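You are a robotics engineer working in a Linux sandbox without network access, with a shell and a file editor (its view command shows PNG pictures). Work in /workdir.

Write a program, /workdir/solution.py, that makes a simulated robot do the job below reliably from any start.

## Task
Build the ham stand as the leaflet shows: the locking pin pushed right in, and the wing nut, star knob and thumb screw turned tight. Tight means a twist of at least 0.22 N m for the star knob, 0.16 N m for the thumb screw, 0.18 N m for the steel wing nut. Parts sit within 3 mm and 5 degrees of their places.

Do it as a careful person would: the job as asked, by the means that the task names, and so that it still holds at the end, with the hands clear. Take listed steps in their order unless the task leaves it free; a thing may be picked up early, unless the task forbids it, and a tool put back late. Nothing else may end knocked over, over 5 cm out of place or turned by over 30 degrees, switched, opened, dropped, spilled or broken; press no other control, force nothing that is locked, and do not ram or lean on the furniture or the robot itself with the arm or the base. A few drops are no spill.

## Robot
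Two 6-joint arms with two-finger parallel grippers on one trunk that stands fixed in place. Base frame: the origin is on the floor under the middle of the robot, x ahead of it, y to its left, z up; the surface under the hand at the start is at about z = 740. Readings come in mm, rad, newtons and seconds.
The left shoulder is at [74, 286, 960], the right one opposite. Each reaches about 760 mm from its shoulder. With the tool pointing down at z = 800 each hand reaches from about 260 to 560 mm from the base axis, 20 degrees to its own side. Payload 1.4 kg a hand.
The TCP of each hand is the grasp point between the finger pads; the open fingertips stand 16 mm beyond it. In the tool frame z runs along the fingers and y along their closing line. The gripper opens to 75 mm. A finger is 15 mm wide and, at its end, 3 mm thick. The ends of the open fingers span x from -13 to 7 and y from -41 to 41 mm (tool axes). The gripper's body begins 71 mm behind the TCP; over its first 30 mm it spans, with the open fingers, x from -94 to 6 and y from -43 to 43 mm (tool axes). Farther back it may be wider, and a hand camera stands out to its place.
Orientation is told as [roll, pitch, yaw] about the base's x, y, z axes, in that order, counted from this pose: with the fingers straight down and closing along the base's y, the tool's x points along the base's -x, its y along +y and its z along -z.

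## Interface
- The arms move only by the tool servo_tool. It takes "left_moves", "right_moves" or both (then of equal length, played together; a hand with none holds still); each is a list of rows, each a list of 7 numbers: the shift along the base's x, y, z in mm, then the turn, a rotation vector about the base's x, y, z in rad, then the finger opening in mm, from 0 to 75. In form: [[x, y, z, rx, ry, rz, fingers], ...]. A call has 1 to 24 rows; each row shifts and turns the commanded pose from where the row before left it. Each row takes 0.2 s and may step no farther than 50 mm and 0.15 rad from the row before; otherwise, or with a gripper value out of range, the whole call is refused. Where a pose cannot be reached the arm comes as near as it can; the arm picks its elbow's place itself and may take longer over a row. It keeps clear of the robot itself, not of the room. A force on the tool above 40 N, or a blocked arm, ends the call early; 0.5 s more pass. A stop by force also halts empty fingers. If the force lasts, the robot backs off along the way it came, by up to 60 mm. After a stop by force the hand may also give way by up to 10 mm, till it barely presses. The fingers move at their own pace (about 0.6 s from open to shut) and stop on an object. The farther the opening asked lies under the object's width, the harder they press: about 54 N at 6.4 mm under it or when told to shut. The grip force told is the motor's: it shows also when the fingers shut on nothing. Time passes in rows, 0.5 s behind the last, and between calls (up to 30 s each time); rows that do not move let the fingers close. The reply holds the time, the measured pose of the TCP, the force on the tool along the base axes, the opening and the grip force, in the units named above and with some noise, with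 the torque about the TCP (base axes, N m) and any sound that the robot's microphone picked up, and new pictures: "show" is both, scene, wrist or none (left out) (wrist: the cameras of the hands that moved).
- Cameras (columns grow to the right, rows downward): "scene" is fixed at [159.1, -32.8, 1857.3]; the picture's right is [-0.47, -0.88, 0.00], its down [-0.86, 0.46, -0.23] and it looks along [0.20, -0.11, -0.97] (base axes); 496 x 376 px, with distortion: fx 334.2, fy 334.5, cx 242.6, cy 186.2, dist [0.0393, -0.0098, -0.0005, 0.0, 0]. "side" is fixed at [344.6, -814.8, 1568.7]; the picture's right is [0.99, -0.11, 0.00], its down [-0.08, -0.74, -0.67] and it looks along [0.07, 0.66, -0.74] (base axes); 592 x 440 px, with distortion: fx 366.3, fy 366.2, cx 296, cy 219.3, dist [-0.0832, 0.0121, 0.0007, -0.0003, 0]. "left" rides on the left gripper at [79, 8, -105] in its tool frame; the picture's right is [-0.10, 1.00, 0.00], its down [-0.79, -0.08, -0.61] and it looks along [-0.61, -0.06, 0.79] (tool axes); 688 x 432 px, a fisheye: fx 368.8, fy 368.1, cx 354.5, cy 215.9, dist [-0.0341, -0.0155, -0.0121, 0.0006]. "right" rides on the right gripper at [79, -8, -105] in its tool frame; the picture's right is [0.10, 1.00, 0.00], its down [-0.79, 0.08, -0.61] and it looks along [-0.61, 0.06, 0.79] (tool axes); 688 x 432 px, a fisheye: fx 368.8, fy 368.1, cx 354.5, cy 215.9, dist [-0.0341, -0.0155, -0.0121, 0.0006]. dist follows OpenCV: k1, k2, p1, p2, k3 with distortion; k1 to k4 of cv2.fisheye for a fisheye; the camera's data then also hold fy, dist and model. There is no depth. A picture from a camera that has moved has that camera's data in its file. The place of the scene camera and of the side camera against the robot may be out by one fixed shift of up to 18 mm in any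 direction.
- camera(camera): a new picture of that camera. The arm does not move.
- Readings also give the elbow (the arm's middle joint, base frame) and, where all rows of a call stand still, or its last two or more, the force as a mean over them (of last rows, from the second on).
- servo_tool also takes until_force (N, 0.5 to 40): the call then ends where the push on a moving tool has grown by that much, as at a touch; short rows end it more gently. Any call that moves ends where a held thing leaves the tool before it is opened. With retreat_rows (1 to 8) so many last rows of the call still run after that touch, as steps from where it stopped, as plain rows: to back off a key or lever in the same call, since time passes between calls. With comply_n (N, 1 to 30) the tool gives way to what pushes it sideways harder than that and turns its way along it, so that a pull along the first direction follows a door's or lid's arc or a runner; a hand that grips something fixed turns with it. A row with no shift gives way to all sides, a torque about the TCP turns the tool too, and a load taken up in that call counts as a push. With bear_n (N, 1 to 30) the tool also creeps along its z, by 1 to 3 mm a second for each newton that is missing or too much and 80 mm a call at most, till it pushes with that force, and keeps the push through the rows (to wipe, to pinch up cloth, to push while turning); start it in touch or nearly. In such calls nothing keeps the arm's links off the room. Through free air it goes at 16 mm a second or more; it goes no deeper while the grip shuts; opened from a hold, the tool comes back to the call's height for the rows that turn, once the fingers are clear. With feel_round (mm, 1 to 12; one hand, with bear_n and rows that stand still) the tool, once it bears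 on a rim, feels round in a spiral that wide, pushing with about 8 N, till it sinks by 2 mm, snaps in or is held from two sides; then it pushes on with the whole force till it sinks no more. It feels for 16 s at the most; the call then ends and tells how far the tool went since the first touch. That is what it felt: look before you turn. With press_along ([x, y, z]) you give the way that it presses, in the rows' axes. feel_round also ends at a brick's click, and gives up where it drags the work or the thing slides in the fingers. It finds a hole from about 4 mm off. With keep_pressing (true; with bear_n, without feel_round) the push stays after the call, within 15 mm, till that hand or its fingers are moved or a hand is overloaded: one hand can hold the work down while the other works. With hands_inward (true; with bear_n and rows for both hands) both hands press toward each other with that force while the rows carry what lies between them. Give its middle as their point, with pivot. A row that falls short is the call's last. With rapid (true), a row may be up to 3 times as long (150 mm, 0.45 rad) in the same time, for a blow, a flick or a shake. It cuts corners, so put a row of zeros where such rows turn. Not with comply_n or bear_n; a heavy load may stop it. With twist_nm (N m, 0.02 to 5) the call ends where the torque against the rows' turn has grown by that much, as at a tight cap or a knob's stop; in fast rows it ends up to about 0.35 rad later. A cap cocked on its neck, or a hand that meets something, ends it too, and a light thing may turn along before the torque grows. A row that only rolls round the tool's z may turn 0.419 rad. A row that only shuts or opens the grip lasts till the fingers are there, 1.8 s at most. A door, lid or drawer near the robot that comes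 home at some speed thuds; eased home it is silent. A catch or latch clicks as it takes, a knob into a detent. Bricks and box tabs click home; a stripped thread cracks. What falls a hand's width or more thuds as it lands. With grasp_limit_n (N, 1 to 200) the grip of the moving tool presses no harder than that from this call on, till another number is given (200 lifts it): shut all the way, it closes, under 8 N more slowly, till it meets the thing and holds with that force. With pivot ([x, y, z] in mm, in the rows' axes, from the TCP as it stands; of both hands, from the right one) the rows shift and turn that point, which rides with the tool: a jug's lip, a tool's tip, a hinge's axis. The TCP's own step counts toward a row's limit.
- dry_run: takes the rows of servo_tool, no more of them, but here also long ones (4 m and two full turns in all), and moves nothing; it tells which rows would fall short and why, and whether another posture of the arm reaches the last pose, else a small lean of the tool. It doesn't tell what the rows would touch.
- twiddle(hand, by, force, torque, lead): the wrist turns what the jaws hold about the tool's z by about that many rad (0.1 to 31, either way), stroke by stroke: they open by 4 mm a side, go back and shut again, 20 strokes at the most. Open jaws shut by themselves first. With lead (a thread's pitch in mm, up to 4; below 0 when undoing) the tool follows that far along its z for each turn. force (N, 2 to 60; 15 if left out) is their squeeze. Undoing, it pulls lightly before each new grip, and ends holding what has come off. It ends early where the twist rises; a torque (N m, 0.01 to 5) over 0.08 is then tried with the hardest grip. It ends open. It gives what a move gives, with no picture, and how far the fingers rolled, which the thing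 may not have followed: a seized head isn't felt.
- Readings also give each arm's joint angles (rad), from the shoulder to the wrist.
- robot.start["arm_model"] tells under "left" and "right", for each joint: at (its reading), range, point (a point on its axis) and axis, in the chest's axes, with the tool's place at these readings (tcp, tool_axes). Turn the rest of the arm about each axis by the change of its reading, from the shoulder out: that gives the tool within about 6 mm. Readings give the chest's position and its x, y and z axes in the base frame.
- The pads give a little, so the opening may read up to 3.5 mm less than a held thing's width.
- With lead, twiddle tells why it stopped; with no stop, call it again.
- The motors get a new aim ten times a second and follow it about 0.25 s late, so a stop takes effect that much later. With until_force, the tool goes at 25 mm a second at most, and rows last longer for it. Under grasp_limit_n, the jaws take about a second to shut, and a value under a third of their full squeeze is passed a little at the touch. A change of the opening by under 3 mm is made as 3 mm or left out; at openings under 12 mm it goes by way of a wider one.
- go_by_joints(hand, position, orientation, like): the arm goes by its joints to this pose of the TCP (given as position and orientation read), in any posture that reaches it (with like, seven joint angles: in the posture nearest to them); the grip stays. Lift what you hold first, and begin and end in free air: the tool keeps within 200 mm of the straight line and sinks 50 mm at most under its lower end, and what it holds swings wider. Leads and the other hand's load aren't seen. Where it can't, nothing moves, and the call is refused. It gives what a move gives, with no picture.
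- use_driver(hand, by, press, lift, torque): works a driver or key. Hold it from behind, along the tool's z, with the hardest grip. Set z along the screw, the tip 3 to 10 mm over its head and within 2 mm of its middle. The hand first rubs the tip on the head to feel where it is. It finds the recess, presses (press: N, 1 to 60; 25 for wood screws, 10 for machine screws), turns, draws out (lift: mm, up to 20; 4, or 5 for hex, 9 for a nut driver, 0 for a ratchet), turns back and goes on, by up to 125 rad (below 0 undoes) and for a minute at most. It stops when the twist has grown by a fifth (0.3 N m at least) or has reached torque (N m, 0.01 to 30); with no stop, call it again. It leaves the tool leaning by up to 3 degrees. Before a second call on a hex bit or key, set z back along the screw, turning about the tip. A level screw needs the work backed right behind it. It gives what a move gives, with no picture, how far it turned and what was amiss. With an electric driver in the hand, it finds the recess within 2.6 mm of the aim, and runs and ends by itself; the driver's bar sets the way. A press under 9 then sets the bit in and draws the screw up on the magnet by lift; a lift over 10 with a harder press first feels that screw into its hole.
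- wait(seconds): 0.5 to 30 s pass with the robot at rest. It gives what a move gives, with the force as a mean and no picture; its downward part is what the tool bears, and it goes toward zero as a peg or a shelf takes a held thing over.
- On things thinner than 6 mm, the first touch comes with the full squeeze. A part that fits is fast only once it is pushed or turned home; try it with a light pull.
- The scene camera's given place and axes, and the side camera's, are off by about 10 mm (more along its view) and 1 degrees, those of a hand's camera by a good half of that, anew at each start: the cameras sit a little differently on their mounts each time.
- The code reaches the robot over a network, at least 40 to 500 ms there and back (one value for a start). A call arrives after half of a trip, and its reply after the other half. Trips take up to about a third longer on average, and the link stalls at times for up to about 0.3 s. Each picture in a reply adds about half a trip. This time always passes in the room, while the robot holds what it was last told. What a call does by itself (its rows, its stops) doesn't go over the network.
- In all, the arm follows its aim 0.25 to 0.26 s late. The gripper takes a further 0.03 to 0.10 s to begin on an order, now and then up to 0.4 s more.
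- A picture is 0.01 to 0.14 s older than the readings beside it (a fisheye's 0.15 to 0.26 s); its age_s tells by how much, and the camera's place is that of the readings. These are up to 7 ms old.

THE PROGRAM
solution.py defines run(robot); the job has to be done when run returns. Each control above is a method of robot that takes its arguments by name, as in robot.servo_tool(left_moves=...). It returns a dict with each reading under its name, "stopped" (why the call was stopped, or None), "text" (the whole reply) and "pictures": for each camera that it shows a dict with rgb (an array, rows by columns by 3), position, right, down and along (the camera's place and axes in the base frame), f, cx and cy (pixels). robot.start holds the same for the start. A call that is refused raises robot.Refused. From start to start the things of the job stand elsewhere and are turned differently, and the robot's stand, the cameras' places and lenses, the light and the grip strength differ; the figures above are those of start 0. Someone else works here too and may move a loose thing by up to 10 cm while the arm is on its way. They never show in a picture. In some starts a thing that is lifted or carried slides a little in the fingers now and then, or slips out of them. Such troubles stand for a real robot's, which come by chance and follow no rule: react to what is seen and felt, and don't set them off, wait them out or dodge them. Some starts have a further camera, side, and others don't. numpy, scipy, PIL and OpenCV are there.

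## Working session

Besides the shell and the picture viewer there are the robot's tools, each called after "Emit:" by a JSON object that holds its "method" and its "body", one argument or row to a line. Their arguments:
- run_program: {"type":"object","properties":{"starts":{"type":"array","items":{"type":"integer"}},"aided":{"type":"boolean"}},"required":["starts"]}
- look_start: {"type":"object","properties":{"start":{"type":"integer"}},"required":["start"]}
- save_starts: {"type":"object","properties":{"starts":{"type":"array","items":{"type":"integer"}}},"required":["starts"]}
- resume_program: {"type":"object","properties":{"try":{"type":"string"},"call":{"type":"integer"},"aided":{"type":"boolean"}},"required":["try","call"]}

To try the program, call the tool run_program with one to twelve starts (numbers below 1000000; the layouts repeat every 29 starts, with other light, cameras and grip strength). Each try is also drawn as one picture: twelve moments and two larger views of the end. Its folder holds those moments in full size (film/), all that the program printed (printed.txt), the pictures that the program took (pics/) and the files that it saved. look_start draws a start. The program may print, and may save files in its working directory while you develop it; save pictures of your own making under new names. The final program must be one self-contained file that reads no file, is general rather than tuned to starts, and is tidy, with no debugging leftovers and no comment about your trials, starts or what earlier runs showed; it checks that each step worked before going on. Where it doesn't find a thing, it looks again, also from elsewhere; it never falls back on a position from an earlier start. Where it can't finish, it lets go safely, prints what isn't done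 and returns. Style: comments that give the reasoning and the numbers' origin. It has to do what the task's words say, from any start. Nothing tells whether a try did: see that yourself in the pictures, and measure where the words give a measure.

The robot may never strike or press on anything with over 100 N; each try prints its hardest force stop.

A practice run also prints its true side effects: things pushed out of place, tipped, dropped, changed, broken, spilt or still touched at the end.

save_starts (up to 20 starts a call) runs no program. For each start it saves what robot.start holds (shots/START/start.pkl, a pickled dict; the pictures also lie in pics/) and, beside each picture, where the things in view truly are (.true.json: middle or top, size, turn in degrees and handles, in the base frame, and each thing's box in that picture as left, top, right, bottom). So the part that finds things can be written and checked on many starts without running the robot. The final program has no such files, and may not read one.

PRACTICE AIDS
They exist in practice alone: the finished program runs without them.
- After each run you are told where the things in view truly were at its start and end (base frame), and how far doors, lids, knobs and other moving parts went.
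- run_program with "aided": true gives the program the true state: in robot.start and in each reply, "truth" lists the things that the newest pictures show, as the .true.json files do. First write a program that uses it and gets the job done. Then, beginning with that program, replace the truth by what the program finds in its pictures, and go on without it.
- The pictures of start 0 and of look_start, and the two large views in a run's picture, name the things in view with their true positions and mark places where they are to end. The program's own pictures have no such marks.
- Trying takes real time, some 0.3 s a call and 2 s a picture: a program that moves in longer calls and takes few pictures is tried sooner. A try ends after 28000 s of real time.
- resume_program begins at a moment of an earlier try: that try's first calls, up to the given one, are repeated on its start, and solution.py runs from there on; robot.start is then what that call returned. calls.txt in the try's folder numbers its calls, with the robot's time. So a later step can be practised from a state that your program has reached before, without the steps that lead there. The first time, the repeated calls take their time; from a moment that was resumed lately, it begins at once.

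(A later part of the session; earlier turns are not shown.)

```bash
cd /workdir; cat src/e_arm.py
```

```text
# ------------------------------------------------------------------ the arms
# Link lengths and joint ranges are those of robot.start["arm_model"]. The
# third of the seven joint readings never moves and is left out.

LOWER = np.array([-2.583, -1.535, 0.035, -1.535, 0.035, -2.059])
UPPER = np.array([3.019, 2.059, 3.054, 1.535, 3.106, 2.059])
TOOL_DOWN = np.diag([-1.0, 1.0, -1.0])
UPPER_ARM, FOREARM, FOREARM_BEND = 264.0, np.hypot(245, 60), np.arctan2(60, 245)
WRIST_DROP, WRIST_IN_TOOL = 74.0, np.array([-44, 0, -166.3])
OPEN = 75.0


def about_axis(axis, angle):
    return Rotation.from_rotvec(np.reshape(angle, (-1, 1)) * axis).as_matrix().reshape(*np.shape(angle), 3, 3)


def forward(side, joints):
    """Tool poses, and the shoulder, elbow, two wrist points and wrist motor, for any stack of joint angles."""
    q1, q2, q3, q4, q5, q6 = np.moveaxis(joints, -1, 0)
    yaw, fore, hand = -side * q1, q2 + q3 - np.pi / 2 - FOREARM_BEND, q2 + q3 + q4 - np.pi
    out = np.cumsum([20 + 0 * q1, UPPER_ARM * np.sin(q2), FOREARM * np.cos(fore),
                     -WRIST_DROP * np.sin(hand), 72 * np.cos(hand)], axis=0)
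    up = np.cumsum([960 + 0 * q1, UPPER_ARM * np.cos(q2), -FOREARM * np.sin(fore),
                    -WRIST_DROP * np.cos(hand), -72 * np.sin(hand)], axis=0)
    points = np.moveaxis(np.stack([60 + out * np.cos(yaw), 300 * side + out * np.sin(yaw), up], axis=-1), 0, -2)
    tools = np.zeros((*np.shape(q1), 4, 4))
    tools[..., :3, :3] = (about_axis(Z, yaw) @ about_axis(Y, hand) @ about_axis(X, side * (q5 - np.pi / 2))
                          @ about_axis(Z, side * q6) @ TOOL_DOWN)
    tools[..., :3, 3] = points[..., 3, :] - tools[..., :3, :3] @ WRIST_IN_TOOL
    tools[..., 3, 3] = 1
    return tools, points


def inverse(side, tools):
    """Joint angles for any stack of tool poses, and their room to the nearest limit (below 0: out of reach)."""
    wrist = tools[..., :3, 3] + tools[..., :3, :3] @ WRIST_IN_TOOL - (60, 300 * side, 960)
    yaw = np.arctan2(wrist[..., 1], wrist[..., 0])
    cos, sin = np.cos(yaw)[..., None], np.sin(yaw)[..., None]
    x, y, z = np.moveaxis(tools[..., :3, :3] @ TOOL_DOWN, -2, 0)
    x, y = cos * x + sin * y, cos * y - sin * x
    hand = np.arctan2(x[..., 2], z[..., 2])
    out = np.hypot(wrist[..., 0], wrist[..., 1]) - 20 + WRIST_DROP * np.sin(hand)
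    up = wrist[..., 2] + WRIST_DROP * np.cos(hand)
    fold = (out ** 2 + up ** 2 - UPPER_ARM ** 2 - FOREARM ** 2) / (2 * UPPER_ARM * FOREARM)
    elbow = np.arccos(fold.clip(-1, 1))
    q2 = np.arctan2(out, up) - np.arctan2(FOREARM * np.sin(elbow), UPPER_ARM + FOREARM * np.cos(elbow))
    q3 = elbow + FOREARM_BEND
    joints = np.stack([-side * yaw, q2, q3, wrap(hand + np.pi - q2 - q3),
                       np.pi / 2 - side * np.arcsin(y[..., 2].clip(-1, 1)),
                       side * np.arctan2(y[..., 0], y[..., 1])], axis=-1)
    # A nearly straight elbow, a wrist folded by 80 degrees and a wrist over the shoulder count as limits too.
    return joints, np.min([np.minimum(joints - LOWER, UPPER - joints).min(axis=-1), 2 * (0.95 - fold),
                           1.4 - abs(joints[..., 4] - np.pi / 2), wrist[..., 0] / 200 - 0.1], axis=0)


def jacobian(side, joints):
    """The tool's twist in its own axes for a turn of each joint."""
    tools = forward(side, joints + np.vstack([np.zeros(6), 1e-5 * np.eye(6)]))[0]
    change = inv(tools[0]) @ tools[1:] / 1e-5
    return np.vstack([change[:, :3, 3].T, change[:, 2, 1], change[:, 0, 2], change[:, 1, 0]])


def gravity(side, joints):
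    """Torque of the arm's weight on each joint in N m, from rough link masses."""
    tools, points = forward(side, joints + np.vstack([np.zeros(6), 1e-5 * np.eye(6)]))
    energy = points[..., 2] @ [0, 1.25, 0.7, 0.6, 0] + 0.7 * apply(tools, [(-40, 0, -90)])[:, 0, 2]
    return -9.81e-3 * (energy[1:] - energy[0]) / 1e-5


def tool_pose(place, yaw=0.0, pitch=0.0):
    """The fingers point down, then lean forward by pitch; then all turns about the vertical."""
    return pose(place, rot(yaw * Z) @ rot(-pitch * Y) @ TOOL_DOWN)


class Friction:
    """How far each motor trails its command: an offset that drifts, and friction either way.

    A small Kalman filter per joint learns the offset and the friction's scale.
    """

    # Measured in slow moves, in rad: the lag at no load and per N m, and its scatter from move to move.
    IDLE = np.array([6.5, 4, 4, 11, 11, 11]) / 1000
    PER_LOAD = np.array([0, 2.3, 2.8, 6, 12, 0]) / 1000
    SCATTER = np.array([2, 1.8, 2.8, 3.3, 2.2, 2]) / 1000

    def __init__(self, side):
        self.side = side
        self.state, self.doubt = np.tile([0.0, 1.0], (6, 1)), np.tile(np.diag([0.005, 0.2]) ** 2, (6, 1, 1))

    @property
    def offset(self):
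        return self.state[:, 0]

    def slopes(self, motors, way):
        return np.column_stack([np.ones(6), way * (self.IDLE + self.PER_LOAD * abs(gravity(self.side, motors)))])

    def lag(self, motors, way=np.zeros(6)):
        """How far the command must lead motors that go this way (-1, 1; 0 leaves them at ease)."""
        return (self.slopes(motors, way) * self.state).sum(axis=1)

    def blur(self, amount):
        self.doubt += (self.SCATTER[:, None, None] * np.diag([1, 0]) + np.diag([0, 0.005])) ** 2 * amount

    def learn(self, motors, way, lag):
        slopes = self.slopes(motors, way)
        spread = np.einsum("jab,jb->ja", self.doubt, slopes)
        gain = spread * (abs(way) / ((slopes * spread).sum(axis=1) + self.SCATTER ** 2))[:, None]
        self.state += gain * (lag - self.lag(motors, way)).clip(-0.03, 0.03)[:, None]
        self.doubt -= gain[:, :, None] * spread[:, None]


class Arm:
    """One arm, steered by the true angles of its links.

    A link stands off its motor by a zero error, by the gear's play and by
    sag; these are learnt from pictures. A motor stands off its command by
    friction; that is learnt from the readings.
    """

    # Half the play in rad, measured in slow moves to and fro.
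    PLAY = np.array([3.1, 1.5, 0.5, 2.2, 5.2, 8.5]) / 1000
    # N m per rad, measured by pressing on the table.
    STIFFNESS = np.array([80, 80, 80, 10, 10, 10])
    # What the model leaves unexplained; it changes as a joint moves.
    WOBBLE = np.array([1.5, 1.5, 2, 3, 4, 4]) / 1000
    # To the other hand's camera its fingers are one more thing to see; they show half of their edges.
    support, unseen, slopes_in = 0.42, 0, Frame.slopes_in

    def __init__(self, robot, belief, name):
        self.robot, self.belief, self.name = robot, belief, name
        self.side = side = 1 if name == "left" else -1
        self.errors = np.concatenate([np.zeros(6), self.PLAY, np.zeros(12)])
        self.slot = belief.join(self, np.concatenate([
            [0.03] * 6, 0.4 * self.PLAY + 0.0005, [1e-6, 0.001, 0.002, 0.01, 0.01, 1e-6], self.WOBBLE]))
        # The camera's place as told; its true mount is off by some mm, most along its view.
        along = unit(np.array([-0.6094, -0.0599 * side, 0.7906]))
        down = unit(np.cross(along, [-0.0978 * side, 0.9952, 0]))
        self.told_mount = pose((79, 7.85 * side, -104.85), np.column_stack([np.cross(down, along), down, along]))
        self.camera = Frame(belief, self, self.told_mount, [3.5, 3.5, 7, 0.008, 0.008, 0.008])
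        self.slack = np.zeros(6)        # where each link is within its play, -1 to 1
        self.friction = Friction(side)
        self.held, self.grip, self.order = None, None, OPEN
        self.motors = self.read_motors(robot.start)
        self.read(robot.start)
        self.anchor()

    # -- where it is

    def read_motors(self, reply):
        axes = Rotation.from_euler("xyz", reply[self.name + "_orientation"]).as_matrix() @ TOOL_DOWN
        by_pose = inverse(self.side, pose(reply[self.name + "_position"], axes))[0]
        # Both kinds of reading carry some 0.5 mrad of noise.
        return (by_pose + np.delete(reply[self.name + "_joint angles"], 2)) / 2

    def read(self, reply):
        self.clock, self.opening = reply["clock"], reply[self.name + "_opening"]
        self.force, self.torque = np.array(reply[self.name + "_ft_force"]), np.array(reply[self.name + "_torque"])
        self.track(self.read_motors(reply))

    def track(self, motors):
        """Takes up a move of the motors: the play first, then the links follow."""
        step, self.motors = motors - self.motors, motors
        self.slack = (self.slack - step / self.errors[6:12].clip(0.0005)).clip(-1, 1)
        keep = np.exp(-abs(step) / 0.4 - np.minimum(abs(step) / 0.03, 0.2))
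        self.shake(keep, np.sqrt(1 - keep ** 2))

    def shake(self, keep=0, spread=1):
        """Keeps a share of the wobble and adds some that is new."""
        self.belief.fade(slice(self.slot.stop - 6, self.slot.stop), keep, np.diag((spread * self.WOBBLE) ** 2))
        self.errors[-6:] *= keep

    def nudge(self):
        self.shake(1, 2)

    def features(self, motors, slack):
        return np.hstack([np.eye(6), np.diag(slack), np.diag(gravity(self.side, motors)), np.eye(6)])

    @property
    def joints(self):
        return self.motors + self.features(self.motors, self.slack) @ self.errors

    @property
    def pose(self):
        return forward(self.side, self.joints)[0]

    @property
    def model(self):
        return fingers(round(2 * self.opening) / 2)

    @property
    def load(self):
        return self.held and (self.held.kind, self.held.local)

    def slopes(self):
        out = np.zeros((6, len(self.belief.covariance)))
        out[:, self.slot] = jacobian(self.side, self.joints) @ self.features(self.motors, self.slack)
        return out

    def correct(self, step):
        self.errors += step

    def solve(self, tools):
        """Link angles for tool poses, and the room that they leave the motors."""
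        joints, room = inverse(self.side, tools)
        motors = joints - self.errors[:6]
        return joints, np.minimum(room, np.minimum(motors - LOWER, UPPER - motors).min(axis=-1))

    # -- moving it

    def anchor(self):
        """Rows only add to the command, which is unknown at the start and after a stop. A move by joints sets it outright."""
        self.command, tool = self.motors, forward(self.side, self.motors)[0]
        angles = Rotation.from_matrix(tool[:3, :3] @ TOOL_DOWN).as_euler("xyz")
        try:
            self.read(self.robot.go_by_joints(hand=self.name, position=tool[:3, 3].tolist(), orientation=angles.tolist(),
                                              like=np.insert(self.motors, 2, 0).tolist()))
        except self.robot.Refused:
            note('anchor refused')
            self.friction.blur(50)

    def recover(self):
        """Over many rows the command drifts from their sum, and that is learnt as an offset. This clears both."""
        note('recover', self.name, self.friction.offset.round(3))
        self.anchor()
        self.friction.offset[:] = 0
        self.friction.blur(5)

    def send(self, commands, opening=None, **options):
        """Plays motor commands, a row each unless the step is too long. Returns why it stopped, if it did."""
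        self.order = self.order if opening is None else opening
        steps = [self.command]
        for command in commands:
            command = command.clip(LOWER + 0.003, UPPER - 0.003)
            distance, angle = apart(*forward(self.side, np.array([steps[-1], command]))[0])
            count = int(max(distance / 42, angle / 0.125, abs(command - steps[-1]).max() / 0.125)) + 1
            steps += list(np.linspace(steps[-1], command, count + 1)[1:])
        for first in range(0, len(steps) - 1, 24):
            part = np.array(steps[first:first + 25])
            tools = forward(self.side, part)[0]
            rows = [[*(b[:3, 3] - a[:3, 3]), *rotvec(b[:3, :3] @ a[:3, :3].T), self.order]
                    for a, b in zip(tools, tools[1:])]
            reply = self.robot.servo_tool(**{self.name + "_moves": np.array(rows).tolist()}, **options)
            stopped = reply["stopped"] or next((name for name in reply if "out of reach" in name), None)
            if not stopped:
                for command in part[1:-1]:  # the way the motors took decides where the play lies
                    low, high = (command - self.lag(command, way) for way in (1, -1))
                    if ((self.motors < low - 0.02) | (self.motors > high + 0.02)).any():
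                        self.track(self.motors.clip(low - 0.02, high + 0.02))
            self.read(reply)
            self.command, self.reply = part[-1], reply
            if stopped:
                self.read(self.robot.wait(seconds=0.5))
                self.anchor()
            self.feel()
            if stopped:
                return stopped
        return None

    def feel(self):
        """The fingers tell whether what they held is still there."""
        thing = self.held
        if thing and not self.grip.holds(min(self.opening, self.grip.width)):
            if self.opening < 0.5:
                self.held = None
                thing.lose()
                raise Trouble(f"the {thing.kind.name} has slipped out of the hand")
            self.grip = Grasp(self.grip.tool, self.opening, self.grip.depth, self.grip.opening - self.opening)
            raise Trouble(f"the {thing.kind.name} has shifted in the hand")

    def sag(self, motors):
        """How far the command must lead the motors to carry what the hand holds."""
        if not self.held:
            return 0
        tools = forward(self.side, motors + np.vstack([np.zeros(6), 1e-5 * np.eye(6)]))[0]
        heights = apply(tools, [apply(self.held.local, self.held.model.middle)])[:, 0, 2] / 1000
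        return self.held.kind.weight * (heights[1:] - heights[0]) / 1e-5 / self.STIFFNESS

    def lag(self, motors, way=np.zeros(6)):
        return self.friction.lag(motors, way) + self.sag(motors)

    def commands(self, path):
        """Motor commands that take the links through these angles, and the way each motor goes last."""
        out, way, here = [], np.zeros(6), self.joints
        motors, slack = self.motors, self.slack
        for joints in path:
            moving = abs(joints - here) > 0.0003
            turn = np.where(moving, np.sign(joints - here), way)
            slack = np.where(moving, -turn, slack)
            if (turn != way).any() and not out:  # take up the friction first, so that all joints start together
                out.append(motors + self.lag(motors, turn))
            way, here = turn, np.where(moving, joints, here)
            motors = np.where(moving, joints - self.features(motors, slack) @ self.errors, motors)
            motors = np.where(moving, joints - self.features(motors, slack) @ self.errors, motors)
            out.append(motors + self.lag(motors, way))
        return out, way, motors

    def levers(self, point):
        """How a point of the tool moves, along the base's axes, for a turn of each joint."""
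        return self.pose[:3, :3] @ (adjoint(pose(-np.asarray(point, float))) @ jacobian(self.side, self.joints))[:3]

    def strain(self, force, point=(0, 0, 16)):
        """How far the command must lead the motors for a point of the tool to press with a force."""
        return force @ self.levers(point) / 1000 / self.STIFFNESS

    def follow(self, path, opening=None, free=True, lead=0.0, **options):
        """Moves along link angles. In free air the lag that remains is friction, and is learnt."""
        if not len(path):
            return "out of reach"
        start = self.motors
        commands, way, _ = self.commands(path)
        commands = [command + lead for command in commands]
        stopped = self.send(commands + commands[-1:], opening, **options)
        self.friction.blur(0.15 + 8 * norm(self.motors - start))
        if free and not stopped:
            crept = np.sign(self.motors - start) * (abs(self.motors - start) > 0.004)
            self.friction.learn(self.motors, np.where(way == 0, crept, way), self.command - self.motors - self.sag(self.motors))
        return stopped

    def relax(self, opening=None, rows=1, **options):
        """Sets the command where the motors are, so that they neither press nor creep."""
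        return self.send([self.motors + self.lag(self.motors)] * rows, opening, **options)

    def clasp(self, opening, **options):
        """Works the fingers with the arm at rest."""
        self.send([self.command] * 2, opening, **options)

    def through(self, tools):
        """Link angles through some tool poses, as far as these are in reach."""
        joints, room = self.solve(np.array(tools))
        return joints[np.minimum.accumulate(room > min(-0.01, self.solve(self.pose)[1] - 0.01))]

    def line(self, goal, step=8.0):
        """Link angles along the straight line to a tool pose."""
        start = self.pose
        distance, angle = apart(start, goal)
        count = int(max(distance / step, angle * 150 / step)) + 1
        return self.through([between(start, goal, k / count) for k in range(1, count + 1)])

    def settle(self, goal, within=0.7, point=(0, 0, 0), loose=None):
        """Brings a point of the tool within so many mm of its place at a pose near by; along loose it may miss thrice that.

        Each joint that moves stops a little at random, so only as few of them move as it takes.
        """
        weights = np.diag([1, 1, 1, 35, 35, 35.0])
        if loose is not None:
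            loose = goal[:3, :3].T @ loose
            weights[:3, :3] -= 2 / 3 * np.outer(loose, loose)
        weights = weights @ adjoint(pose(-np.asarray(point, float)))
        subsets = np.array(list(itertools.product((0, 1), repeat=6))[1:])
        learnt, force, stalls = self.friction.state.copy(), self.force, 0
        for _ in range(8):
            start, miss = self.joints, weights @ to_twist(inv(self.pose) @ goal)
            slopes = weights @ jacobian(self.side, start)
            steps = np.linalg.pinv(slopes * subsets[:, None]) @ miss
            scatter = (slopes ** 2).sum(axis=0) * Friction.SCATTER ** 2
            left = ((steps @ slopes.T - miss) ** 2).sum(axis=1) + subsets @ scatter
            path = np.linspace(start, start + steps[left.argmin()], int(norm(miss) / 8) + 2)[1:]
            if norm(miss) < within or left.min() > 0.75 * miss @ miss or self.follow(path):
                break
            if norm(miss) > 3 and norm(slopes @ (self.joints - start)) < 0.3 * norm(miss):
                stalls += 1 + (norm(self.force - force) > 10)
            if stalls > 2:  # that is no friction: something is in the way
                note('blocked', miss.round(1), (self.force - force).round())
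                self.friction.state = learnt
                self.relax()
                break

    def nimble(self, point):
        """The joint turns that shift a point of the tool by a mm, as far as that goes without shoulder and elbow.

        Going to and fro under their load, these two would sink.
        """
        share = np.array([0.5, 0, 0, 1, 1, 1])
        slopes = self.levers(point) * share
        return np.linalg.solve(slopes @ slopes.T + 40 ** 2 * np.eye(3), slopes) * share

    def wiggle(self, goal, way, radius, point, press=0.0):
        """Goes slowly to a pose while a point of the tool circles about the way, so that what meets a rim slips into its hole.

        The point bears along the way as if told to go press mm farther. A goal that much deeper
        would not do: the wrist gives most, and as it swings back the point would skid off.
        """
        start, shares = self.pose, np.linspace(0, 1, 23)[1:]
        radii = radius * np.minimum(1, np.minimum(4 * shares, 8 * (1 - shares)))
        circles = about_axis(way, 20 * shares + np.random.uniform(0, 2 * np.pi)) @ unit(np.cross(way, (1, 2, 3))) * radii[:, None]
        lead = self.strain(way, point)
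        lead *= press / (way @ self.levers(point) @ lead)
        turns = circles @ self.nimble(point) + np.outer(np.minimum(6 * shares, 1), lead)
        path = self.through([between(start, goal, share) for share in shares])
        self.follow(path + turns[:len(path)], free=False)

    def look(self):
        self.relax(rows=2, show="wrist")  # the picture is up to 0.26 s older than the readings
        return View(self.reply["pictures"][self.name])
```

```bash
cd /workdir; cat src/f_bench.py src/d_belief.py
```

```text
# ------------------------------------------------------------------ the bench

# Balls along an arm: shares of the five points that forward() gives, and radii.
LINK_SHARES = np.array([[1 - s, s, 0, 0, 0] for s in (0, 0.25, 0.5, 0.75)]
                       + [[0, 1 - s, s, 0, 0] for s in np.linspace(0, 1, 6)] + [[0, 0, 0, 1, 0], [0, 0, 0, 0, 1]])
LINK_RADII = np.array([45, 38, 38, 38, 45, 45, 45, 42, 40, 40, 42, 44])
FLOOR = TABLE - 2  # a fingertip may bear on the table


class Bench:
    """Both arms and the things on the table: seeing them, and moving among them."""

    def __init__(self, robot):
        self.belief, self.things = Belief(), {}
        self.table = Frame(self.belief, None, np.eye(4), np.zeros(6))
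        # Until the table is surveyed the hands stay above its tallest part and near the robot.
        self.floor, self.top = TABLE + 190, Solid(box((150, 900), (-700, 520), (0, 2000)))
        self.left, self.right = self.arms = [Arm(robot, self.belief, name) for name in ("left", "right")]
        self.rng = np.random.default_rng(0)
        for arm in self.arms:
            self.find_mount(arm, View(robot.start["pictures"][arm.name]))

    def other(self, arm):
        return self.right if arm is self.left else self.left

    def add(self, kind):
        if kind not in self.things:
            self.things[kind] = Thing(self.table, kind)
        return self.things[kind]

    def others(self, *kinds):
        """The things whose places are known, but for some."""
        return [thing for thing in self.things.values() if not thing.lost and thing.kind not in kinds]

    # -- seeing

    def find_mount(self, arm, view):
        """The fingers in the picture tell how the camera sits on the hand."""
        seen = inv(arm.camera.local)
        slopes = -adjoint(arm.camera.local) @ arm.camera.slopes_in(arm)
        prior = self.belief.predict(slopes) + np.diag([0.3, 0.1, 0.3, 0.002, 0.002, 0.002]) ** 2
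        fit = Fit(view, fingers(round(arm.opening, 1)), seen, prior, [(PALM, seen, 2)])
        if fit.support > 0.5:
            self.belief.learn(slopes, prior, fit.twist, fit.covariance)
        return fit

    def screens(self, arm, things):
        """What may hide some things from a hand's camera."""
        back = inv(arm.camera.pose)
        out = [(model, back @ hand.pose, margin) for hand, margin in ((arm, 0.8), (self.other(arm), 2.5))
               for model in (hand.model, PALM)[hand in things:]]
        return out + [(other.model, back @ other.pose, -0.3) for other in self.others() if other not in things]

    def fit(self, arm, view, thing, screens=None, turn=np.eye(4)):
        """Fits a thing together with what sits on it at a known place."""
        riders = [other for other in self.things.values() if other.parent is thing and other.doubt < 1.5]
        model = Group([(thing.model, np.eye(4))] + [(rider.model, rider.local) for rider in riders])
        seen = inv(arm.camera.pose) @ thing.pose @ turn
        slopes = adjoint(inv(turn)) @ thing.slopes_in(arm.camera)
        # No fit is better than the model and the lens: some 0.1 mm, and of the distance
        # 0.2 %, or as much as 0.3 mm are of the thing's size.
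        middle = apply(seen, thing.model.middle)
        sight = seen[:3, :3].T @ middle
        floor = np.diag([0.1] * 3 + [0.1 / thing.model.radius] * 3) ** 2
        floor[:3, :3] += max(0.002, 0.3 / thing.model.radius) ** 2 * np.outer(sight, sight)
        carry = adjoint(pose(thing.model.middle))
        prior = self.belief.predict(slopes) + carry @ floor @ carry.T
        fit = Fit(view, model, seen, prior, screens or self.screens(arm, [thing, *riders]))
        fit.slopes, fit.prior, fit.turn = slopes, prior, turn
        return fit

    def slides(self, thing):
        """Shifts by which a big thing may have slid down between the pads while its long edges match all the same."""
        yield 0 * Z
        for arm in self.arms:
            if arm.held is thing and not thing.kind.small:
                across = arm.pose[:3, 1]
                yield from np.outer((12, 24, 36), unit(np.cross(across, np.cross(across, Z))) @ thing.pose[:3, :3])

    def observe(self, arm, view, thing, least=None, screens=None, wary=False):
        """Corrects the belief by a thing's edges in a new picture; tells whether they were there.

        If wary, a middling fit is tried again as though the thing had been nudged and the arm were farther off.
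        """
        fit = self.fit(arm, view, thing, screens)
        if wary and fit.count > 8 and (fit.support < 0.6 or fit.surprise > 15):
            before = self.belief.covariance.copy()
            arm.shake(1, 1.5)
            thing.nudge()
            wide = max((self.fit(arm, view, thing, screens, pose(slide)) for slide in self.slides(thing)),
                       key=lambda fit: fit.evidence - norm(fit.turn[:3, 3]) / 3)
            if wide.evidence > fit.evidence + 2 + 0.02 * fit.count:
                fit = wide
            else:
                self.belief.covariance = before
        found = fit.count > 8 and fit.support > (least or thing.support) and fit.surprise < 40
        thing.unseen = 0 if found else thing.unseen + (fit.count > 30)  # pictures in a row that should have shown it
        if found:
            self.belief.learn(fit.slopes, fit.prior, fit.twist, fit.covariance)
            if fit.turn[:3, 3].any():
                thing.local = thing.local @ fit.turn
        return found

    def scan(self, arm, view, wanted):
        """Observes what steadies the view (the stand so far, the other hand if it is near), and then the wanted things."""
        parents, found = [thing.parent for thing in self.things.values()], {}
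        stand = [thing for thing in self.things.values() if thing.kind is BOARD or thing in parents]
        hands = [hand for hand in self.arms if hand is not arm and apart(hand.pose, arm.camera.pose)[0] < 330]
        for thing in sorted({*stand, *hands, *wanted},
                            key=lambda thing: (thing not in stand, thing not in hands, -thing.model.radius)):
            found[thing] = self.observe(arm, view, thing, wary=thing in (*wanted, *hands))
        return all(found[thing] for thing in wanted)

    # -- keeping clear

    def clearance(self, arm, joints, opening, ignore=(), load=None, others=None):
        """The least gap in mm between the arm and anything else, for a stack of joint angles.

        load is (kind, pose in the tool) of a thing in the hand; others are the other
        arm's angles and opening, if not its present ones.
        """
        tools, points = forward(arm.side, joints)
        balls = hand_balls(round(opening))
        if load:
            balls = np.vstack([balls, np.pad(apply(load[1], load[0].skin), ((0, 0), (0, 1)))])
        links = LINK_SHARES @ points
        centres = np.concatenate([apply(tools, balls[:, :3]), links[:, 4:]], axis=1)
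        radii = np.r_[balls[:, 3], LINK_RADII[4:] + 8]
        x, y, z = np.moveaxis(centres, -1, 0)
        # The controller keeps the hand off the robot's stand, going by the motors' angles. The bounds
        # are where dry_run refuses: the slab under the shoulders, the arms' feet and the pole.
        palm = apply(forward(arm.side, joints - arm.errors[:6])[0] - tools, [(0, 0, -90)])
        u, v, w = np.moveaxis(centres + palm, -1, 0)
        wall = self.top.planes[self.top.planes[:, 1].argmax()]
        gaps = np.min([z - self.floor, -(centres @ wall[:3] + wall[3]),  # the table, and the wall on its left
                       np.maximum(u - 169, w - 862), np.maximum(np.hypot(u - 60, abs(v) - 300) - 68, w - 1000),
                       np.maximum(u - 40, abs(v) - 90)], axis=0)
        obstacles = [(thing.model, thing.pose) for thing in self.things.values() if thing not in ignore and thing is not arm.held]
        other = self.other(arm)
        if other not in ignore:
            angles, width = others or (other.joints, other.opening)
            tool, points = forward(other.side, angles)
            obstacles.append((hand_body(round(width)), tool))
            spans = cdist(centres.reshape(-1, 3), LINK_SHARES @ points) - LINK_RADII - 10
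            gaps = np.minimum(gaps, spans.min(axis=1).reshape(gaps.shape))
        low, high = centres.min(axis=(0, 1)) - 70, centres.max(axis=(0, 1)) + 70
        exact = np.full(len(tools), np.inf)
        for model, where in obstacles:
            middle = apply(where, model.middle)
            if (middle > low - model.radius).all() and (middle < high + model.radius).all():
                near = (x - middle[0]) ** 2 + (y - middle[1]) ** 2 + (z - middle[2]) ** 2 < (model.radius + 30 + radii) ** 2
                if near.any():
                    gap = model.gap(apply(inv(where), centres[near]))
                    gaps[near] = np.minimum(gaps[near], gap)
                    # An edge can slip between the balls, so close calls are checked against the fingers' faces.
                    for k in np.unique(np.nonzero(near)[0][gap < 7]):
                        if (gaps[k] > radii).all():
                            edges = apply(inv(tools[k]) @ where, model.points)
                            edges = edges[(abs(edges - (-30, 0, -18)) < (45, opening / 2 + 30, 42)).all(axis=1)]
                            exact[k] = fingers(round(opening)).distance(edges).min(initial=exact[k])
        # The hand must also miss its own arm, up to the middle of the forearm.
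        some = np.flatnonzero(radii[:len(balls)] > 18).tolist() + list(range(0, len(balls), 12))
        own = np.linalg.norm(centres[:, some, None] - links[:, None, :8], axis=-1) - radii[some, None] - LINK_RADII[:8]
        return np.min([(gaps - radii).min(axis=1), exact - 1, own.min(axis=(1, 2)) + 10], axis=0)

    def back_off(self, arm):
        """Takes a hand 40 mm away from what it touches: back along its fingers if it can, else aslant or up."""
        side, _, back = -arm.pose[:3, :3].T
        ways = [back * np.cos(a) + side * np.sin(a) for a in np.array([0, 30, -30, 60, -60, 90, -90]) * DEG] + [back + Z, Z]
        best = -np.inf, []
        for way in ways:
            path = arm.line(shifted(arm.pose, 40 * unit(way)), 5)
            if len(path):
                gaps = self.clearance(arm, path, arm.opening, load=arm.load)
                best = max(best, (gaps.clip(max=2).sum() + 2 * min(gaps[-1], 12) + len(path), path), key=lambda entry: entry[0])
                if len(path) > 7 and gaps[-1] > 8 and gaps.min() > min(gaps[0], 0) - 1:
                    break
        arm.friction.blur(5)
        arm.follow(best[1], free=False)

    def route(self, arm, goal, opening, room):
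        """Corners of a path in joint space that keeps 20 mm off, as far as its ends allow; None if it finds none."""
        start, load = arm.joints, arm.load
        ends = self.clearance(arm, np.array([start, goal]), opening, load=load)
        if ends[1] < room:
            raise Trouble(f"the {arm.name} arm has no room where it is to go")
        lever = np.array([450, 450, 400, 250, 180, 100])

        def length(a, b):
            return np.linalg.norm((a - b) * lever, axis=-1)

        def free(a, b):
            joints = np.linspace(a, b, int(length(a, b) / 15) + 2)[1:]
            wanted = np.minimum(margin, np.minimum(ends[0] + margin / 130 * length(joints, start),
                                                   ends[1] + margin / 130 * length(joints, goal)) - 1.5)
            return all((self.clearance(arm, joints[k::3], opening, load=load) >= wanted[k::3]).all()
                       for k in range(min(3, len(joints))))

        trees, margin = [[[start]], [[goal]]], 20  # each node is the path from its root
        path = [start, goal] if free(start, goal) else None
        for attempt in range(400):
            if path:
                break
            margin = np.interp(attempt, (60, 250), (20, 6))
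            if attempt % 2:  # the way out of a narrow end is the step that gains most room, and leads mostly upward
                tree = trees[attempt // 2 % 2]
                node = tree[self.rng.integers(len(tree))][-1]
                tool = shifted(forward(arm.side, node)[0], self.rng.normal(50 * Z, 30))
                aim = arm.solve(tool @ pose(turn=self.rng.normal(0, 0.12, 3)))[0]
                if attempt % 3 == 0:
                    steps = self.rng.normal(0, 8, (20, 6)) / lever
                    gaps = self.clearance(arm, np.vstack([node + share * steps for share in (0.4, 1, 2)]), opening, load=load)
                    aim = node + 2 * steps[((3, 2, 1) @ gaps.reshape(3, -1).clip(max=30)).argmax()]
            else:            # and so do ways round: shoulder back, elbow open
                aim = start + self.rng.uniform(-0.1, 1.1) * (goal - start)
                aim += min(0.3 + attempt / 40, 2) * self.rng.normal([0, -0.25, -0.05, 0, 0, 0], 0.25)
                aim[1:4] -= 0 if attempt % 4 else (0.05, 0.15, -0.1)
            again, room = arm.solve(forward(arm.side, aim)[0])
            if room < 0.04 or abs(again - aim).max() > 1e-6:
                continue
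            joined = []
            for tree in trees:
                for branch in sorted(tree, key=lambda nodes: length(nodes[-1], aim))[:2]:
                    if free(branch[-1], aim):
                        tree.append(branch + [aim])
                        joined.append(tree[-1])
                        break
            if len(joined) == 2:
                path = joined[0] + joined[1][-2::-1]
        for k in range(len(path or ()) - 2, 0, -1):
            if free(path[k - 1], path[k + 1]):
                del path[k]
        return path

    def travel(self, arm, goal, opening=None, room=-2):
        """Goes by a free way to link angles, if these leave it so many mm of room."""
        def loose():  # nothing touches the fingers or stands between them
            openings = np.linspace(arm.opening, arm.opening if opening is None else opening, 4).round()
            return min(self.clearance(arm, arm.joints[None], width, load=arm.load)[0] for width in set(openings)) > 0

        for _ in range(3):
            if not loose():
                note('back off', self.clearance(arm, arm.joints[None], arm.opening, load=arm.load))
                self.back_off(arm)
            if (opening is not None and opening < arm.opening - 3 and loose()
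                    and self.clearance(arm, goal[None], arm.opening)[0] < 10):
                arm.clasp(opening)
            corners = self.route(arm, goal, max(arm.opening, opening or 0), room)
            if not corners:
                note('no way', arm.name)
                self.back_off(arm)
                continue
            path = []
            for a, b in zip(corners, corners[1:]):
                # Short first and last steps keep the arm from swinging wide.
                count = int(abs(b - a).max() / 0.08) + 3
                shares = np.linspace(0, 1, count + 1)[1:]
                path += list(a + (b - a) * (0.15 * shares + 0.85 * shares ** 2 * (3 - 2 * shares))[:, None])
            stopped = arm.follow(path, opening if loose() else None)
            arrived = not stopped and abs(arm.joints - goal).max() < 0.06
            if not arrived or (abs(arm.friction.offset).max() > 0.025 and not arm.held):
                arm.recover()
            if arrived:
                if opening not in (None, arm.order):
                    arm.clasp(opening)
                return
        raise Trouble(f"the {arm.name} arm finds no free way")


# ------------------------------------------------------------------ what is believed
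# The arms' errors, the cameras' mounts and the poses of all things share one
# Kalman filter, so that a picture of one thing also corrects the rest.

class Belief:
    def __init__(self):
        self.covariance, self.members = np.zeros((0, 0)), []

    def join(self, member, sigma):
        start = len(self.covariance)
        self.covariance = block_diag(self.covariance, np.diag(np.square(sigma)))
        self.members.append(member)
        return slice(start, len(self.covariance))

    def predict(self, slopes):
        return slopes @ self.covariance @ slopes.T

    def learn(self, slopes, prior, mean, covariance):
        """A quantity that depends on the state went from (0, prior) to (mean, covariance)."""
        gain = np.linalg.solve(prior, slopes @ self.covariance).T
        self.covariance -= gain @ (prior - covariance) @ gain.T
        self.covariance = (self.covariance + self.covariance.T) / 2
        for member in self.members:
            member.correct((gain @ mean)[member.slot])

    def fade(self, slot, keep, noise):
        """Scales some errors by keep and adds noise (a covariance) to them."""
        self.covariance[slot] *= np.reshape(keep, (-1, 1))
        self.covariance[:, slot] *= keep
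        self.covariance[slot, slot] += noise


class Frame:
    """An uncertain pose, given in its parent's frame (None: the base frame)."""

    def __init__(self, belief, parent, local, sigma):
        self.belief, self.parent, self.local = belief, parent, local
        self.slot = belief.join(self, sigma)

    @property
    def pose(self):
        return self.parent.pose @ self.local if self.parent else self.local

    def slopes(self):
        """How the state's errors move this frame, as a twist in its own axes."""
        out = np.zeros((6, len(self.belief.covariance)))
        out[:, self.slot] = np.eye(6)
        return out + adjoint(inv(self.local)) @ self.parent.slopes() if self.parent else out

    def slopes_in(self, other):
        return self.slopes() - adjoint(inv(self.pose) @ other.pose) @ other.slopes()

    def correct(self, step):
        self.local = self.local @ from_twist(step)

    def blur(self, sigma, about=None, keep=1.0):
        """Makes the pose less sure, by a spread that is given in the frame about."""
        root = np.diag(sigma) if about is None else adjoint(inv(self.pose) @ about) * sigma
        self.belief.fade(self.slot, keep, root @ root.T)

    @contextlib.contextmanager
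    def suppose(self, parent, local):
        """Thinks of it for a while as being somewhere else."""
        was, (self.parent, self.local) = (self.parent, self.local), (parent, local)
        try:
            yield
        finally:
            self.parent, self.local = was

    def put(self, parent, where, sigma, about=None):
        """Forgets the old pose; where is given in the base frame."""
        self.parent, self.local = parent, inv(parent.pose) @ where if parent else where
        self.blur(sigma, about, keep=0.0)


class Thing(Frame):
    def __init__(self, table, kind):
        super().__init__(table.belief, table, np.eye(4), np.ones(6))
        self.table, self.kind, self.model = table, kind, kind.model
        self.lost, self.touched, self.unseen = True, False, 0

    @property
    def middle(self):
        return apply(self.pose, self.model.middle)

    @property
    def support(self):
        """The share of its edges that a picture must show. Steel shows a third, wood half; a wrong pose half as many."""
        return 0.36 if self.kind.colour == "wood" else 0.26

    @property
    def doubt(self):
        """By how many mm it may be off on its parent."""
        lever = np.diag([1, 1, 1] + [self.model.radius] * 3) @ adjoint(pose(-self.model.middle))
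        return np.sqrt(np.trace(lever @ self.belief.covariance[self.slot, self.slot] @ lever.T))

    def nudge(self, scale=1.0):
        """Allows for what may befall it: to slide and swing between the pads, to slide on the table, to rock on its host."""
        size, middle = self.model.radius, pose(self.middle)
        if self.parent is self.table:
            shift = 3 + size / 50
            self.blur(scale * np.array([shift, shift, 0.5, 0.5 / size, 0.5 / size, shift / size]), middle)
        elif isinstance(self.parent, Thing):
            self.blur(scale * np.array([1, 1, 1, 0.03, 0.03, max(0.03, 2 / size)]))
        else:
            self.blur(scale * np.array([4, 0.15, 4, 0.02, 0.2, 0.02]), self.parent.pose @ pose(8 * Z))

    def jolt(self):
        """It was pushed at: it may have rocked in its play, and so may all that it stands on."""
        if isinstance(self.parent, Thing):
            self.blur([0.05, 0.05, 0.05, 0.005, 0.005, 0.004])
            self.parent.jolt()
        else:
            self.nudge(0.08)

    def lose(self):
        """It has fallen; till it is found it is taken to lie under where it was."""
        rest = (self.kind.rests + self.kind.perches)[0]
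        self.lay(shifted(rest, (self.middle - apply(rest, self.model.middle)) * (1, 1, 0)), 30, 0.5)
        self.lost = True

    def lay(self, where, shift, turn):
        """It lies on the table, so its height is known; a small thing may lie askew, a big one can't."""
        tilt, self.lost = min(40 / self.model.radius ** 2, 0.06), False
        self.put(self.table, where, [shift, shift, 0.5, tilt, tilt, turn], pose(apply(where, self.model.middle)))
```

```bash
cd /workdir; cat src/b_parts.py; cat dev/env.py dev/p1.py dev/full.py
```

```text
# ------------------------------------------------------------------ the parts
# All sizes were measured on close pictures of the parts, to about 0.3 mm.

TABLE = 740.0
HALF_TURN = yawed(np.pi)
UPRIGHT = np.eye(4)


def on_table(model, where):
    return shifted(where, Z * (TABLE - apply(where, model.corners)[:, 2].min()))


class Kind:
    """What is known of a part before it is seen.

    rests: the ways it can lie on the table; stands: the ways to put it down, if these are others;
    perches: the ways it stands in the holder; falls: its other stable poses, by its centre of mass.
    same: turns that leave it as it is; alike: turns that change it little.
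    pinches: (middle, closing line, width) of the places to take it by, then any points that the pads must cover.
    weight: in N, from its volume; the arms' sag under it agrees.
    """

    def __init__(self, name, colour, solids, step, rests=(UPRIGHT,), stands=(), perches=(), falls=(),
                 same=(), alike=(), pinches=(), weight=0.0):
        self.name, self.colour, self.model, self.weight = name, colour, Model(solids, step), weight
        self.same, self.alike, self.pinches = [np.eye(4), *same], [np.eye(4), *alike], pinches
        self.rests, self.falls = ([on_table(self.model, way) for way in ways] for ways in (rests, falls))
        self.stands, self.makeshifts = ([on_table(self.model, way @ turn) for way in ways for turn in self.same]
                                        for ways in (stands or rests, falls))
        self.perches = [pose(Z * (TABLE + height)) for height in perches]
        cells = np.unique((self.model.points / 5).round(), axis=0, return_index=True)[1]
        self.skin, self.small = self.model.points[cells], bool(self.model.radius < 60)
        # Points all over its surface, a fifteenth of its radius apart.
        step = self.model.radius / 15
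        grid = self.model.middle + step * box(*[range(-15, 16)] * 3)
        self.cloud = grid[abs(self.model.gap(grid) + 0.25 * step) < 0.6 * step]
        self.normals = unit(np.transpose([self.model.gap(self.cloud + 0.3 * axis) - self.model.gap(self.cloud - 0.3 * axis)
                                          for axis in (X, Y, Z)]))

    def settled(self, where):
        """The rest that it falls to when it is let go at a pose."""
        up = max((where[:3, :3] @ (rest @ turn)[2, :3] for rest in self.rests + self.falls for turn in self.same),
                 key=lambda up: up[2])
        fall = unit(np.cross(up, Z)) * np.arccos(min(up[2], 1))
        return on_table(self.model, turned(where, apply(where, self.model.middle), fall))


def lying(axis, degrees=90):
    return pose(turn=axis * degrees * DEG)


def mirrored(outline):
    return [(-x, z) for x, z in outline]


def bore(radius, z, centre=(0, 0)):
    return lathe([(radius, z[0]), (radius, z[1])], centre, 16)


def make_board():
    """Origin on the table under its middle, x toward the socket."""
    tray = Solid(box((-25, 95.3), both(46.1), (23.8, 24)))  # only its rim shows
    cross = [Solid(along_y(bore(4.6, (15.3 * side, 34.8 * side), (150, 44.5)))) for side in (-1, 1)]
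    mortise = Solid(box((134.7, 165.3), both(15.3), (24, 64)))
    return Kind("board", "wood", [
        Solid(box(both(200), both(80), (6, 24)), [tray]),
        Solid(box((115.2, 184.8), both(34.8), (24, 64)), [mortise, *cross]),
        Solid(lathe([(4, 24), (4, 32), (3, 33)], (-150, 0), 16)),
        Solid(lathe([(3.2, 24), (3.2, 40.5), (1.7, 42)], (-68, 0), 16)),
    ], 3.0, rests=[], perches=[0], alike=[HALF_TURN])


def make_rest():
    """Origin under the peg hole, x along the tail."""
    solids = [Solid(box((-30, 100), both(20), (0, 3)), [Solid(bore(4.1, (0, 3))), Solid(bore(3.2, (0, 3), (82, 0)))])]
    wing = np.array([(-30, 20, 15), (22.2, 20, 15), (-22, 58.2, 48.2), (14, 58.2, 48.2)])
    for side in (-1, 1):
        solids.append(Solid(box((-30, 51.5), (17 * side, 20 * side), (3, 15.8))))
        solids.append(Solid(np.vstack([wing, wing + (0, -2.1, 2.1)]) * (1, side, 1)))
        solids.append(Solid(lathe([(2.3, 3), (2.3, 17), (0.3, 23)], (18 * side, 0), 10), smooth=True))
    pinches = [((x, 0, 9), Y, 40) for x in (34, 44)]
    pinches += [((-2, 44 * side, 37.3), unit(np.array([0, -33.2 * side, 38.2])), 3) for side in (-1, 1)]
    return Kind("spiked rest", "steel", solids, 2.0, falls=[lying(Y, 151), lying(Y, 180), lying(Y, -104)],
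                pinches=pinches, weight=2.3)


def make_nut():
    """Origin under the hub, wings along x.

    On its side it rolls at a touch, by 17 degrees, till one wing is down, or it nods onto both. Set on the
    rim of its base it rights itself.
    """
    wing = [(5, 1.3), (11.3, 4), (18, 12.3), (17.2, 18.8), (13.7, 21), (10.3, 20.3), (5, 9.7)]
    rolls = [yawed(side * 17 * DEG) for side in (-1, 1)]
    pinches = [((0, 0, 15), X, 36), ((-13, 0, 15), Y, 3.4), ((13, 0, 15), Y, 3.4)]
    pinches += [((0, 0, 13.5), roll[:3, 0], 35.4, (18, 0, 13.5), (-18, 0, 13.5)) for roll in rolls]
    return Kind("wing nut", "steel", [
        Solid(lathe([(6.8, 0), (6.6, 10)], sides=20), [Solid(bore(3, (0, 10)))]),
        Solid(plate(wing, both(1.7))), Solid(plate(mirrored(wing), both(1.7))),
    ], 1.0, rests=[lying(X), UPRIGHT, lying(X, 114), *(lying(X) @ roll for roll in rolls)],
        stands=[UPRIGHT, lying(X, 12), lying(X, 23), lying(X), *(lying(X) @ roll for roll in rolls)],
        same=[HALF_TURN], pinches=pinches, weight=0.2)


def make_upright():
    """Origin under its foot, the cross hole along y."""
    return Kind("upright", "wood", [
        Solid(np.vstack([box(both(13), both(13), (0,)), box(both(15), both(15), (4, 150))]),
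              [Solid(along_y(bore(4.5, both(15), (0, 20.3))))]),
        Solid(np.vstack([box(both(9), both(9), (150, 165.5)), box(both(7), both(7), (169,))])),
        Solid(lathe([(3.5, 169), (3.5, 184), (2.5, 185)], sides=16)),
    ], 2.0, rests=[UPRIGHT, lying(X), lying(Y)], same=[HALF_TURN], alike=[yawed(90 * DEG)],
        pinches=[((0, 0, z), axis, 30) for z in (135, 100, 65) for axis in (X, Y)], weight=1.1)


def make_pin():
    """Origin where the shaft leaves the head, the shaft along y."""
    return Kind("locking pin", "wood", [
        Solid(rounded(box(both(10.6), (-25.7, 0), both(10.6)), 2.5), smooth=True),
        Solid(along_y(lathe([(3.7, 0), (3.7, 58.8), (2.2, 60.3)], sides=16)), smooth=True),
    ], 1.5, falls=[lying(X)], same=[lying(Y, angle) for angle in (90, 180, 270)],
        pinches=[((0, y, 0), axis, 21.6) for axis in (X, Z) for y in (-13, -19)]
        + [((0, y, 0), rot(roll * DEG * Y) @ X, 7.6) for y in (14, 21) for roll in (-36, -24, 0, 24, 36)], weight=0.1)


def make_arm():
    """Origin under the big hole, the small one toward -x."""
    holes = [Solid(box(both(9.1), both(9.1), (0, 20))), Solid(box((-86.1, -73.9), both(6.1), (0, 20)))]
    return Kind("wooden arm", "wood", [Solid(box((-105, 25), both(20), (0, 20)), holes)], 2.0, falls=[lying(X)],
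                same=[pose((0, 0, 20), np.pi * X)], alike=[yawed(np.pi, (-80, 0, 0))],
                pinches=[((x, 0, 10), Y, 40) for x in (-20, -45, -90)] + [((x, 0, 10), Z, 20) for x in (-40, -95)],
                weight=0.75)


def make_knob():
    """Origin under the hub. Of its rounded lobes only the silhouette counts; the pads hold it best by two lobes' tips."""
    lobe = np.array([[r * np.cos(a * DEG), side * r * np.sin(a * DEG), 0]
                     for r, a in ((20.3, 4), (19.3, 12), (16.7, 32)) for side in (-1, 1)] + [[-3, 0, 0]])
    lobe = np.vstack([lobe + 9.5 * Z, lobe + 19.8 * Z, 0.75 * lobe + 23 * Z])
    turns = [yawed(angle * DEG) for angle in range(0, 360, 60)]
    solids = [Solid(lathe([(14.3, 0), (14.3, 9.5)]), smooth=True)]
    solids += [Solid(apply(turn, lobe), smooth=True) for turn in turns]
    return Kind("star knob", "dark", solids, 1.5, falls=[lying(X, 180), lying(X), lying(X, 67)],
                same=turns[1:], alike=[yawed(30 * DEG)], weight=0.3,
                pinches=[((0, 0, z), turn[:3, 0], width) for z, width in ((14, 37.6), (3.5, 28.6)) for turn in turns[:3]])


def make_ring():
    """Origin on top of the square peg, the ring's axis along x."""
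    def hoop(radius):
        return along_x(lathe([(radius, -11), (radius, 11)], (0, 42), 48))
    band = [((0, 33.7 * np.sin(a), 42 + 33.7 * np.cos(a)), X, 22) for a in np.array([0, 50, -50, 90, -90]) * DEG]
    return Kind("hoof ring", "steel", [
        Solid(hoop(35.5), [Solid(hoop(32))]),
        Solid(box(both(11), both(9.4), (74, 86)), [Solid(bore(3.8, (76, 86)))]),
        Solid(box(both(11), both(11), (0, 8.3))),
        Solid(np.vstack([box(both(6), both(6), (-14.5, 0)), box(both(4), both(4), (-18,))])),
    ], 2.0, rests=[lying(Y)], perches=[45], falls=[lying(X, 58)], same=[HALF_TURN],
        pinches=[*band, ((0, 0, 81), Y, 18.8)], weight=2.2)


def make_screw():
    """Origin at the tip, the paddle along x. Lying, it rolls on its collar till an edge of the paddle is down."""
    paddle = [(8.4, 44), (17, 52), (17, 60.7), (15.5, 63.3), (12, 65)]
    rolls = [yawed(angle * DEG) for angle in (0, -21, 21)]
    pinches = [((0, 0, 56), X, 34), ((0, 0, 56), Y, 4.4), ((0, 0, 32.5), Z, 65)]
    pinches += [((0, 0, z), roll[:3, 0], 7.3) for z in (29, 18) for roll in rolls]
    return Kind("thumb screw", "steel", [
        Solid(lathe([(2.9, 0), (3.65, 1), (3.65, 38)], sides=16)),
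        Solid(lathe([(8.1, 38), (8.1, 44)], sides=20)),
        Solid(plate(paddle + mirrored(paddle), both(2.2))),
    ], 1.2, rests=[lying(X), UPRIGHT], stands=[lying(X)], perches=[7], falls=[lying(X) @ roll for roll in rolls[1:]],
        same=[HALF_TURN], pinches=pinches, weight=0.45)


def make_holder():
    holes = [Solid(box((-81, -49), both(16), (5, 45))), Solid(bore(4.4, (7, 45), (70, 0)))]
    return Kind("holder", "wood", [Solid(box(both(95), both(40), (0, 45)), holes)], 3.0, alike=[HALF_TURN])


def make_leaflet():
    """An A3 sheet. Origin in the middle of its lower edge; it leans back along y by 35 degrees."""
    foot, top = box(both(210), (0, 195), (0,)), box(both(210), (170, 195), (243,))
    return Kind("leaflet", "steel", [Solid(np.vstack([foot, top]))], 8.0)


BOARD, REST, NUT, POST, PIN = make_board(), make_rest(), make_nut(), make_upright(), make_pin()
ARM, KNOB, RING, SCREW = make_arm(), make_knob(), make_ring(), make_screw()
HOLDER, LEAFLET = make_holder(), make_leaflet()

# ------------------------------------------------------------------ the hand
# A finger, measured on its silhouette: at each z of the tool its back edge
# and its thickness. Its front edge is straight, at x = 7, and its inner face
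# draws back by 3 mm from tip to root.

FINGER_Z = np.array([16, 4.4, -10.2, -52.2])
FINGER_BACK = np.array([-3.4, -16.7, -29, -63.6])
FINGER_THICK = np.array([2.5, 4.4, 6.4, 21.5])


def finger_faces(z):
    """y of the inner and the outer face of a shut finger."""
    inner = 3.07 * (16 - z) / 70 - 0.15
    return inner, inner + np.interp(-z, -FINGER_Z, FINGER_THICK)


@functools.lru_cache(maxsize=None)
def fingers(opening):
    solids = []
    for side in (-1, 1):
        levels = [box((back, 6.9), side * (opening / 2 + np.array(finger_faces(z))), (z,))
                  for z, back in zip(FINGER_Z, FINGER_BACK)]
        solids += [Solid(np.vstack(levels[:3]), smooth=True), Solid(np.vstack(levels[2:]), smooth=True)]
    return Model(solids)


PALM = Model([Solid(box((-94, 9), both(66), (-100, -50)))], 50)


@functools.lru_cache(maxsize=None)
def hand_body(opening):
    """The hand as an obstacle to the other one: fingers, their roots, palm and motors, camera."""
    return Model([*fingers(opening).solids, Solid(box((-97, 9), both(max(opening / 2 + 26, 46)), (-100, -48))),
                  Solid(lathe([(34, -100), (34, -200)], (-44, 0), 8)), Solid(box((-15, 103), both(25), (-130, -96)))], 50)


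@functools.lru_cache(maxsize=None)
def hand_balls(opening):
    """Balls (x, y, z, radius) that cover the hand, finest at the fingertips."""
    balls = []
    for z in (16, 12, 8, 3, -3, -10, -20, -30, -41):
        back = np.interp(-z, -FINGER_Z, FINGER_BACK)
        for x in np.linspace(back, 7, int((7 - back) / (5 if z > -12 else 12)) + 2):
            balls += [(x, side * (opening / 2 + y), z, 0) for y in finger_faces(z) for side in (-1, 1)]
    balls += [(x, side * (opening / 2 + y), -57, 8)                    # the fingers' roots
              for x in np.linspace(-87, 0, 7) for y in (10, 17) for side in (-1, 1)]
    balls += [(x, y, -80, 17) for x in (-78, -55, -33, -10) for y in (-28, 0, 28)]
    balls += [(-44, 0, z, 32) for z in (-115, -145)]                   # the motors
    balls += [(x, 0, -121, 7) for x in (0, 20, 40, 60)]                # the camera's rod
    balls += [(86, y, -113, 17) for y in (-8, 8)]                      # the camera
    balls = np.array(balls)
    # The hand's turn is less sure than its place, so the balls grow toward the wrist.
    balls[:, 3] += 0.03 * (16 - balls[:, 2])
    return balls


def hand_heights(tool, opening):
    """The lowest z of each of these balls; the first 32 make the fingertips."""
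    return hand_balls(opening) @ (*tool[2, :3], -1) + tool[2, 3]
import glob,pickle,json,sys,time,os
_src=''.join(open(f).read() for f in sorted(glob.glob(os.environ.get('SRC','/workdir/src')+'/*.py')))
open('/workdir/all.py','w').write(_src);exec(compile(_src,'/workdir/all.py','exec'),globals())
exec(open('/workdir/dev/tools.py').read())
sys.path.insert(0,'/workdir/dev')
from sheet import sheet
def pics(run):
    return [l for l in pickle.load(open(glob.glob(f'/workdir/runs/{run}*/log.pkl')[0],'rb')) if l[0]=='pic']
exec(open('/workdir/dev/rec.py').read())
# offline: prepare and swing choices on the surveyed layouts
from env import *
from multiprocessing import Pool
import io
def scene(k):
    F,shots,truth=load_shots(f'02[678]_start{k}');B=F.bench
    old=pickle.load(open(f'/workdir/dev/cache/{k}.pkl','rb'));K=all_kinds()
    for n,w in old.items(): B.add(K[n]).lay(w,3,.1)
    B.floor=FLOOR
    for a in B.arms: a.motors=F.station(a,-22,220,10,0,1020);a.held=None;a.grip=None
    J=object.__new__(Job);J.bench,J.finder,J.hands,J.done=B,F,Hands(F),0;J.steps={j.kind:w(J.hands,j) for w,j in STEPS}
    return J
class Stop(Exception): pass
def one(k):
    global note
    J=scene(k);out=[];t0=time.process_time()
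    note=lambda *a,**k: out.append(' '.join(map(str,a)).replace('prepare ','').replace('np.float64',''))
    J.hands.bring_near=lambda t: out.append('NEAR')
    J.prepare();t1=time.process_time()
    for kind in (REST,NUT,POST): s=J.steps[kind];s.thing.parent,s.thing.local=s.host,s.joint.seat
    s=J.steps[PIN]
    def stop(*a): raise Stop
    J.finder.locate=stop;s.swing=lambda a: (out.append(f'SWING {a/DEG:.0f} {s.handle(a)[0]:.1f} {s.handle(a)[1].name}'),stop())
    try: s.bring()
    except Stop: pass
    return f'{k} {t1-t0:.0f}s {time.process_time()-t1:.0f}s '+' | '.join(o[-14:] if i<8 and len(o)<20 else o for i,o in enumerate(out))
if __name__=='__main__':
  with Pool(2) as p:
    for s in p.imap(one,[int(a) for a in sys.argv[1:]] or range(29)): print(s,flush=True)

class TimeUp(BaseException): pass
@guarded
def run(robot):
    global JOB
    Job.TRIES=4
    JOB=job=Job(robot);spy(job.bench,False)
    send=Arm.send
    def timed(*a,**k):
        if time.time()-robot.t0>4300: raise TimeUp
        return send(*a,**k)
    Arm.send=timed
    try:
        try:
            job.survey()
            if robot.truth: print(versus(job.bench,robot.truth))
            job.build();builtins.print('DONE');print('DONE')
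        except Trouble as t: print('GIVING UP',t);builtins.print('GIVING UP',t)
        job.leave()
    except TimeUp: print('TIME UP');builtins.print('TIME UP')
```

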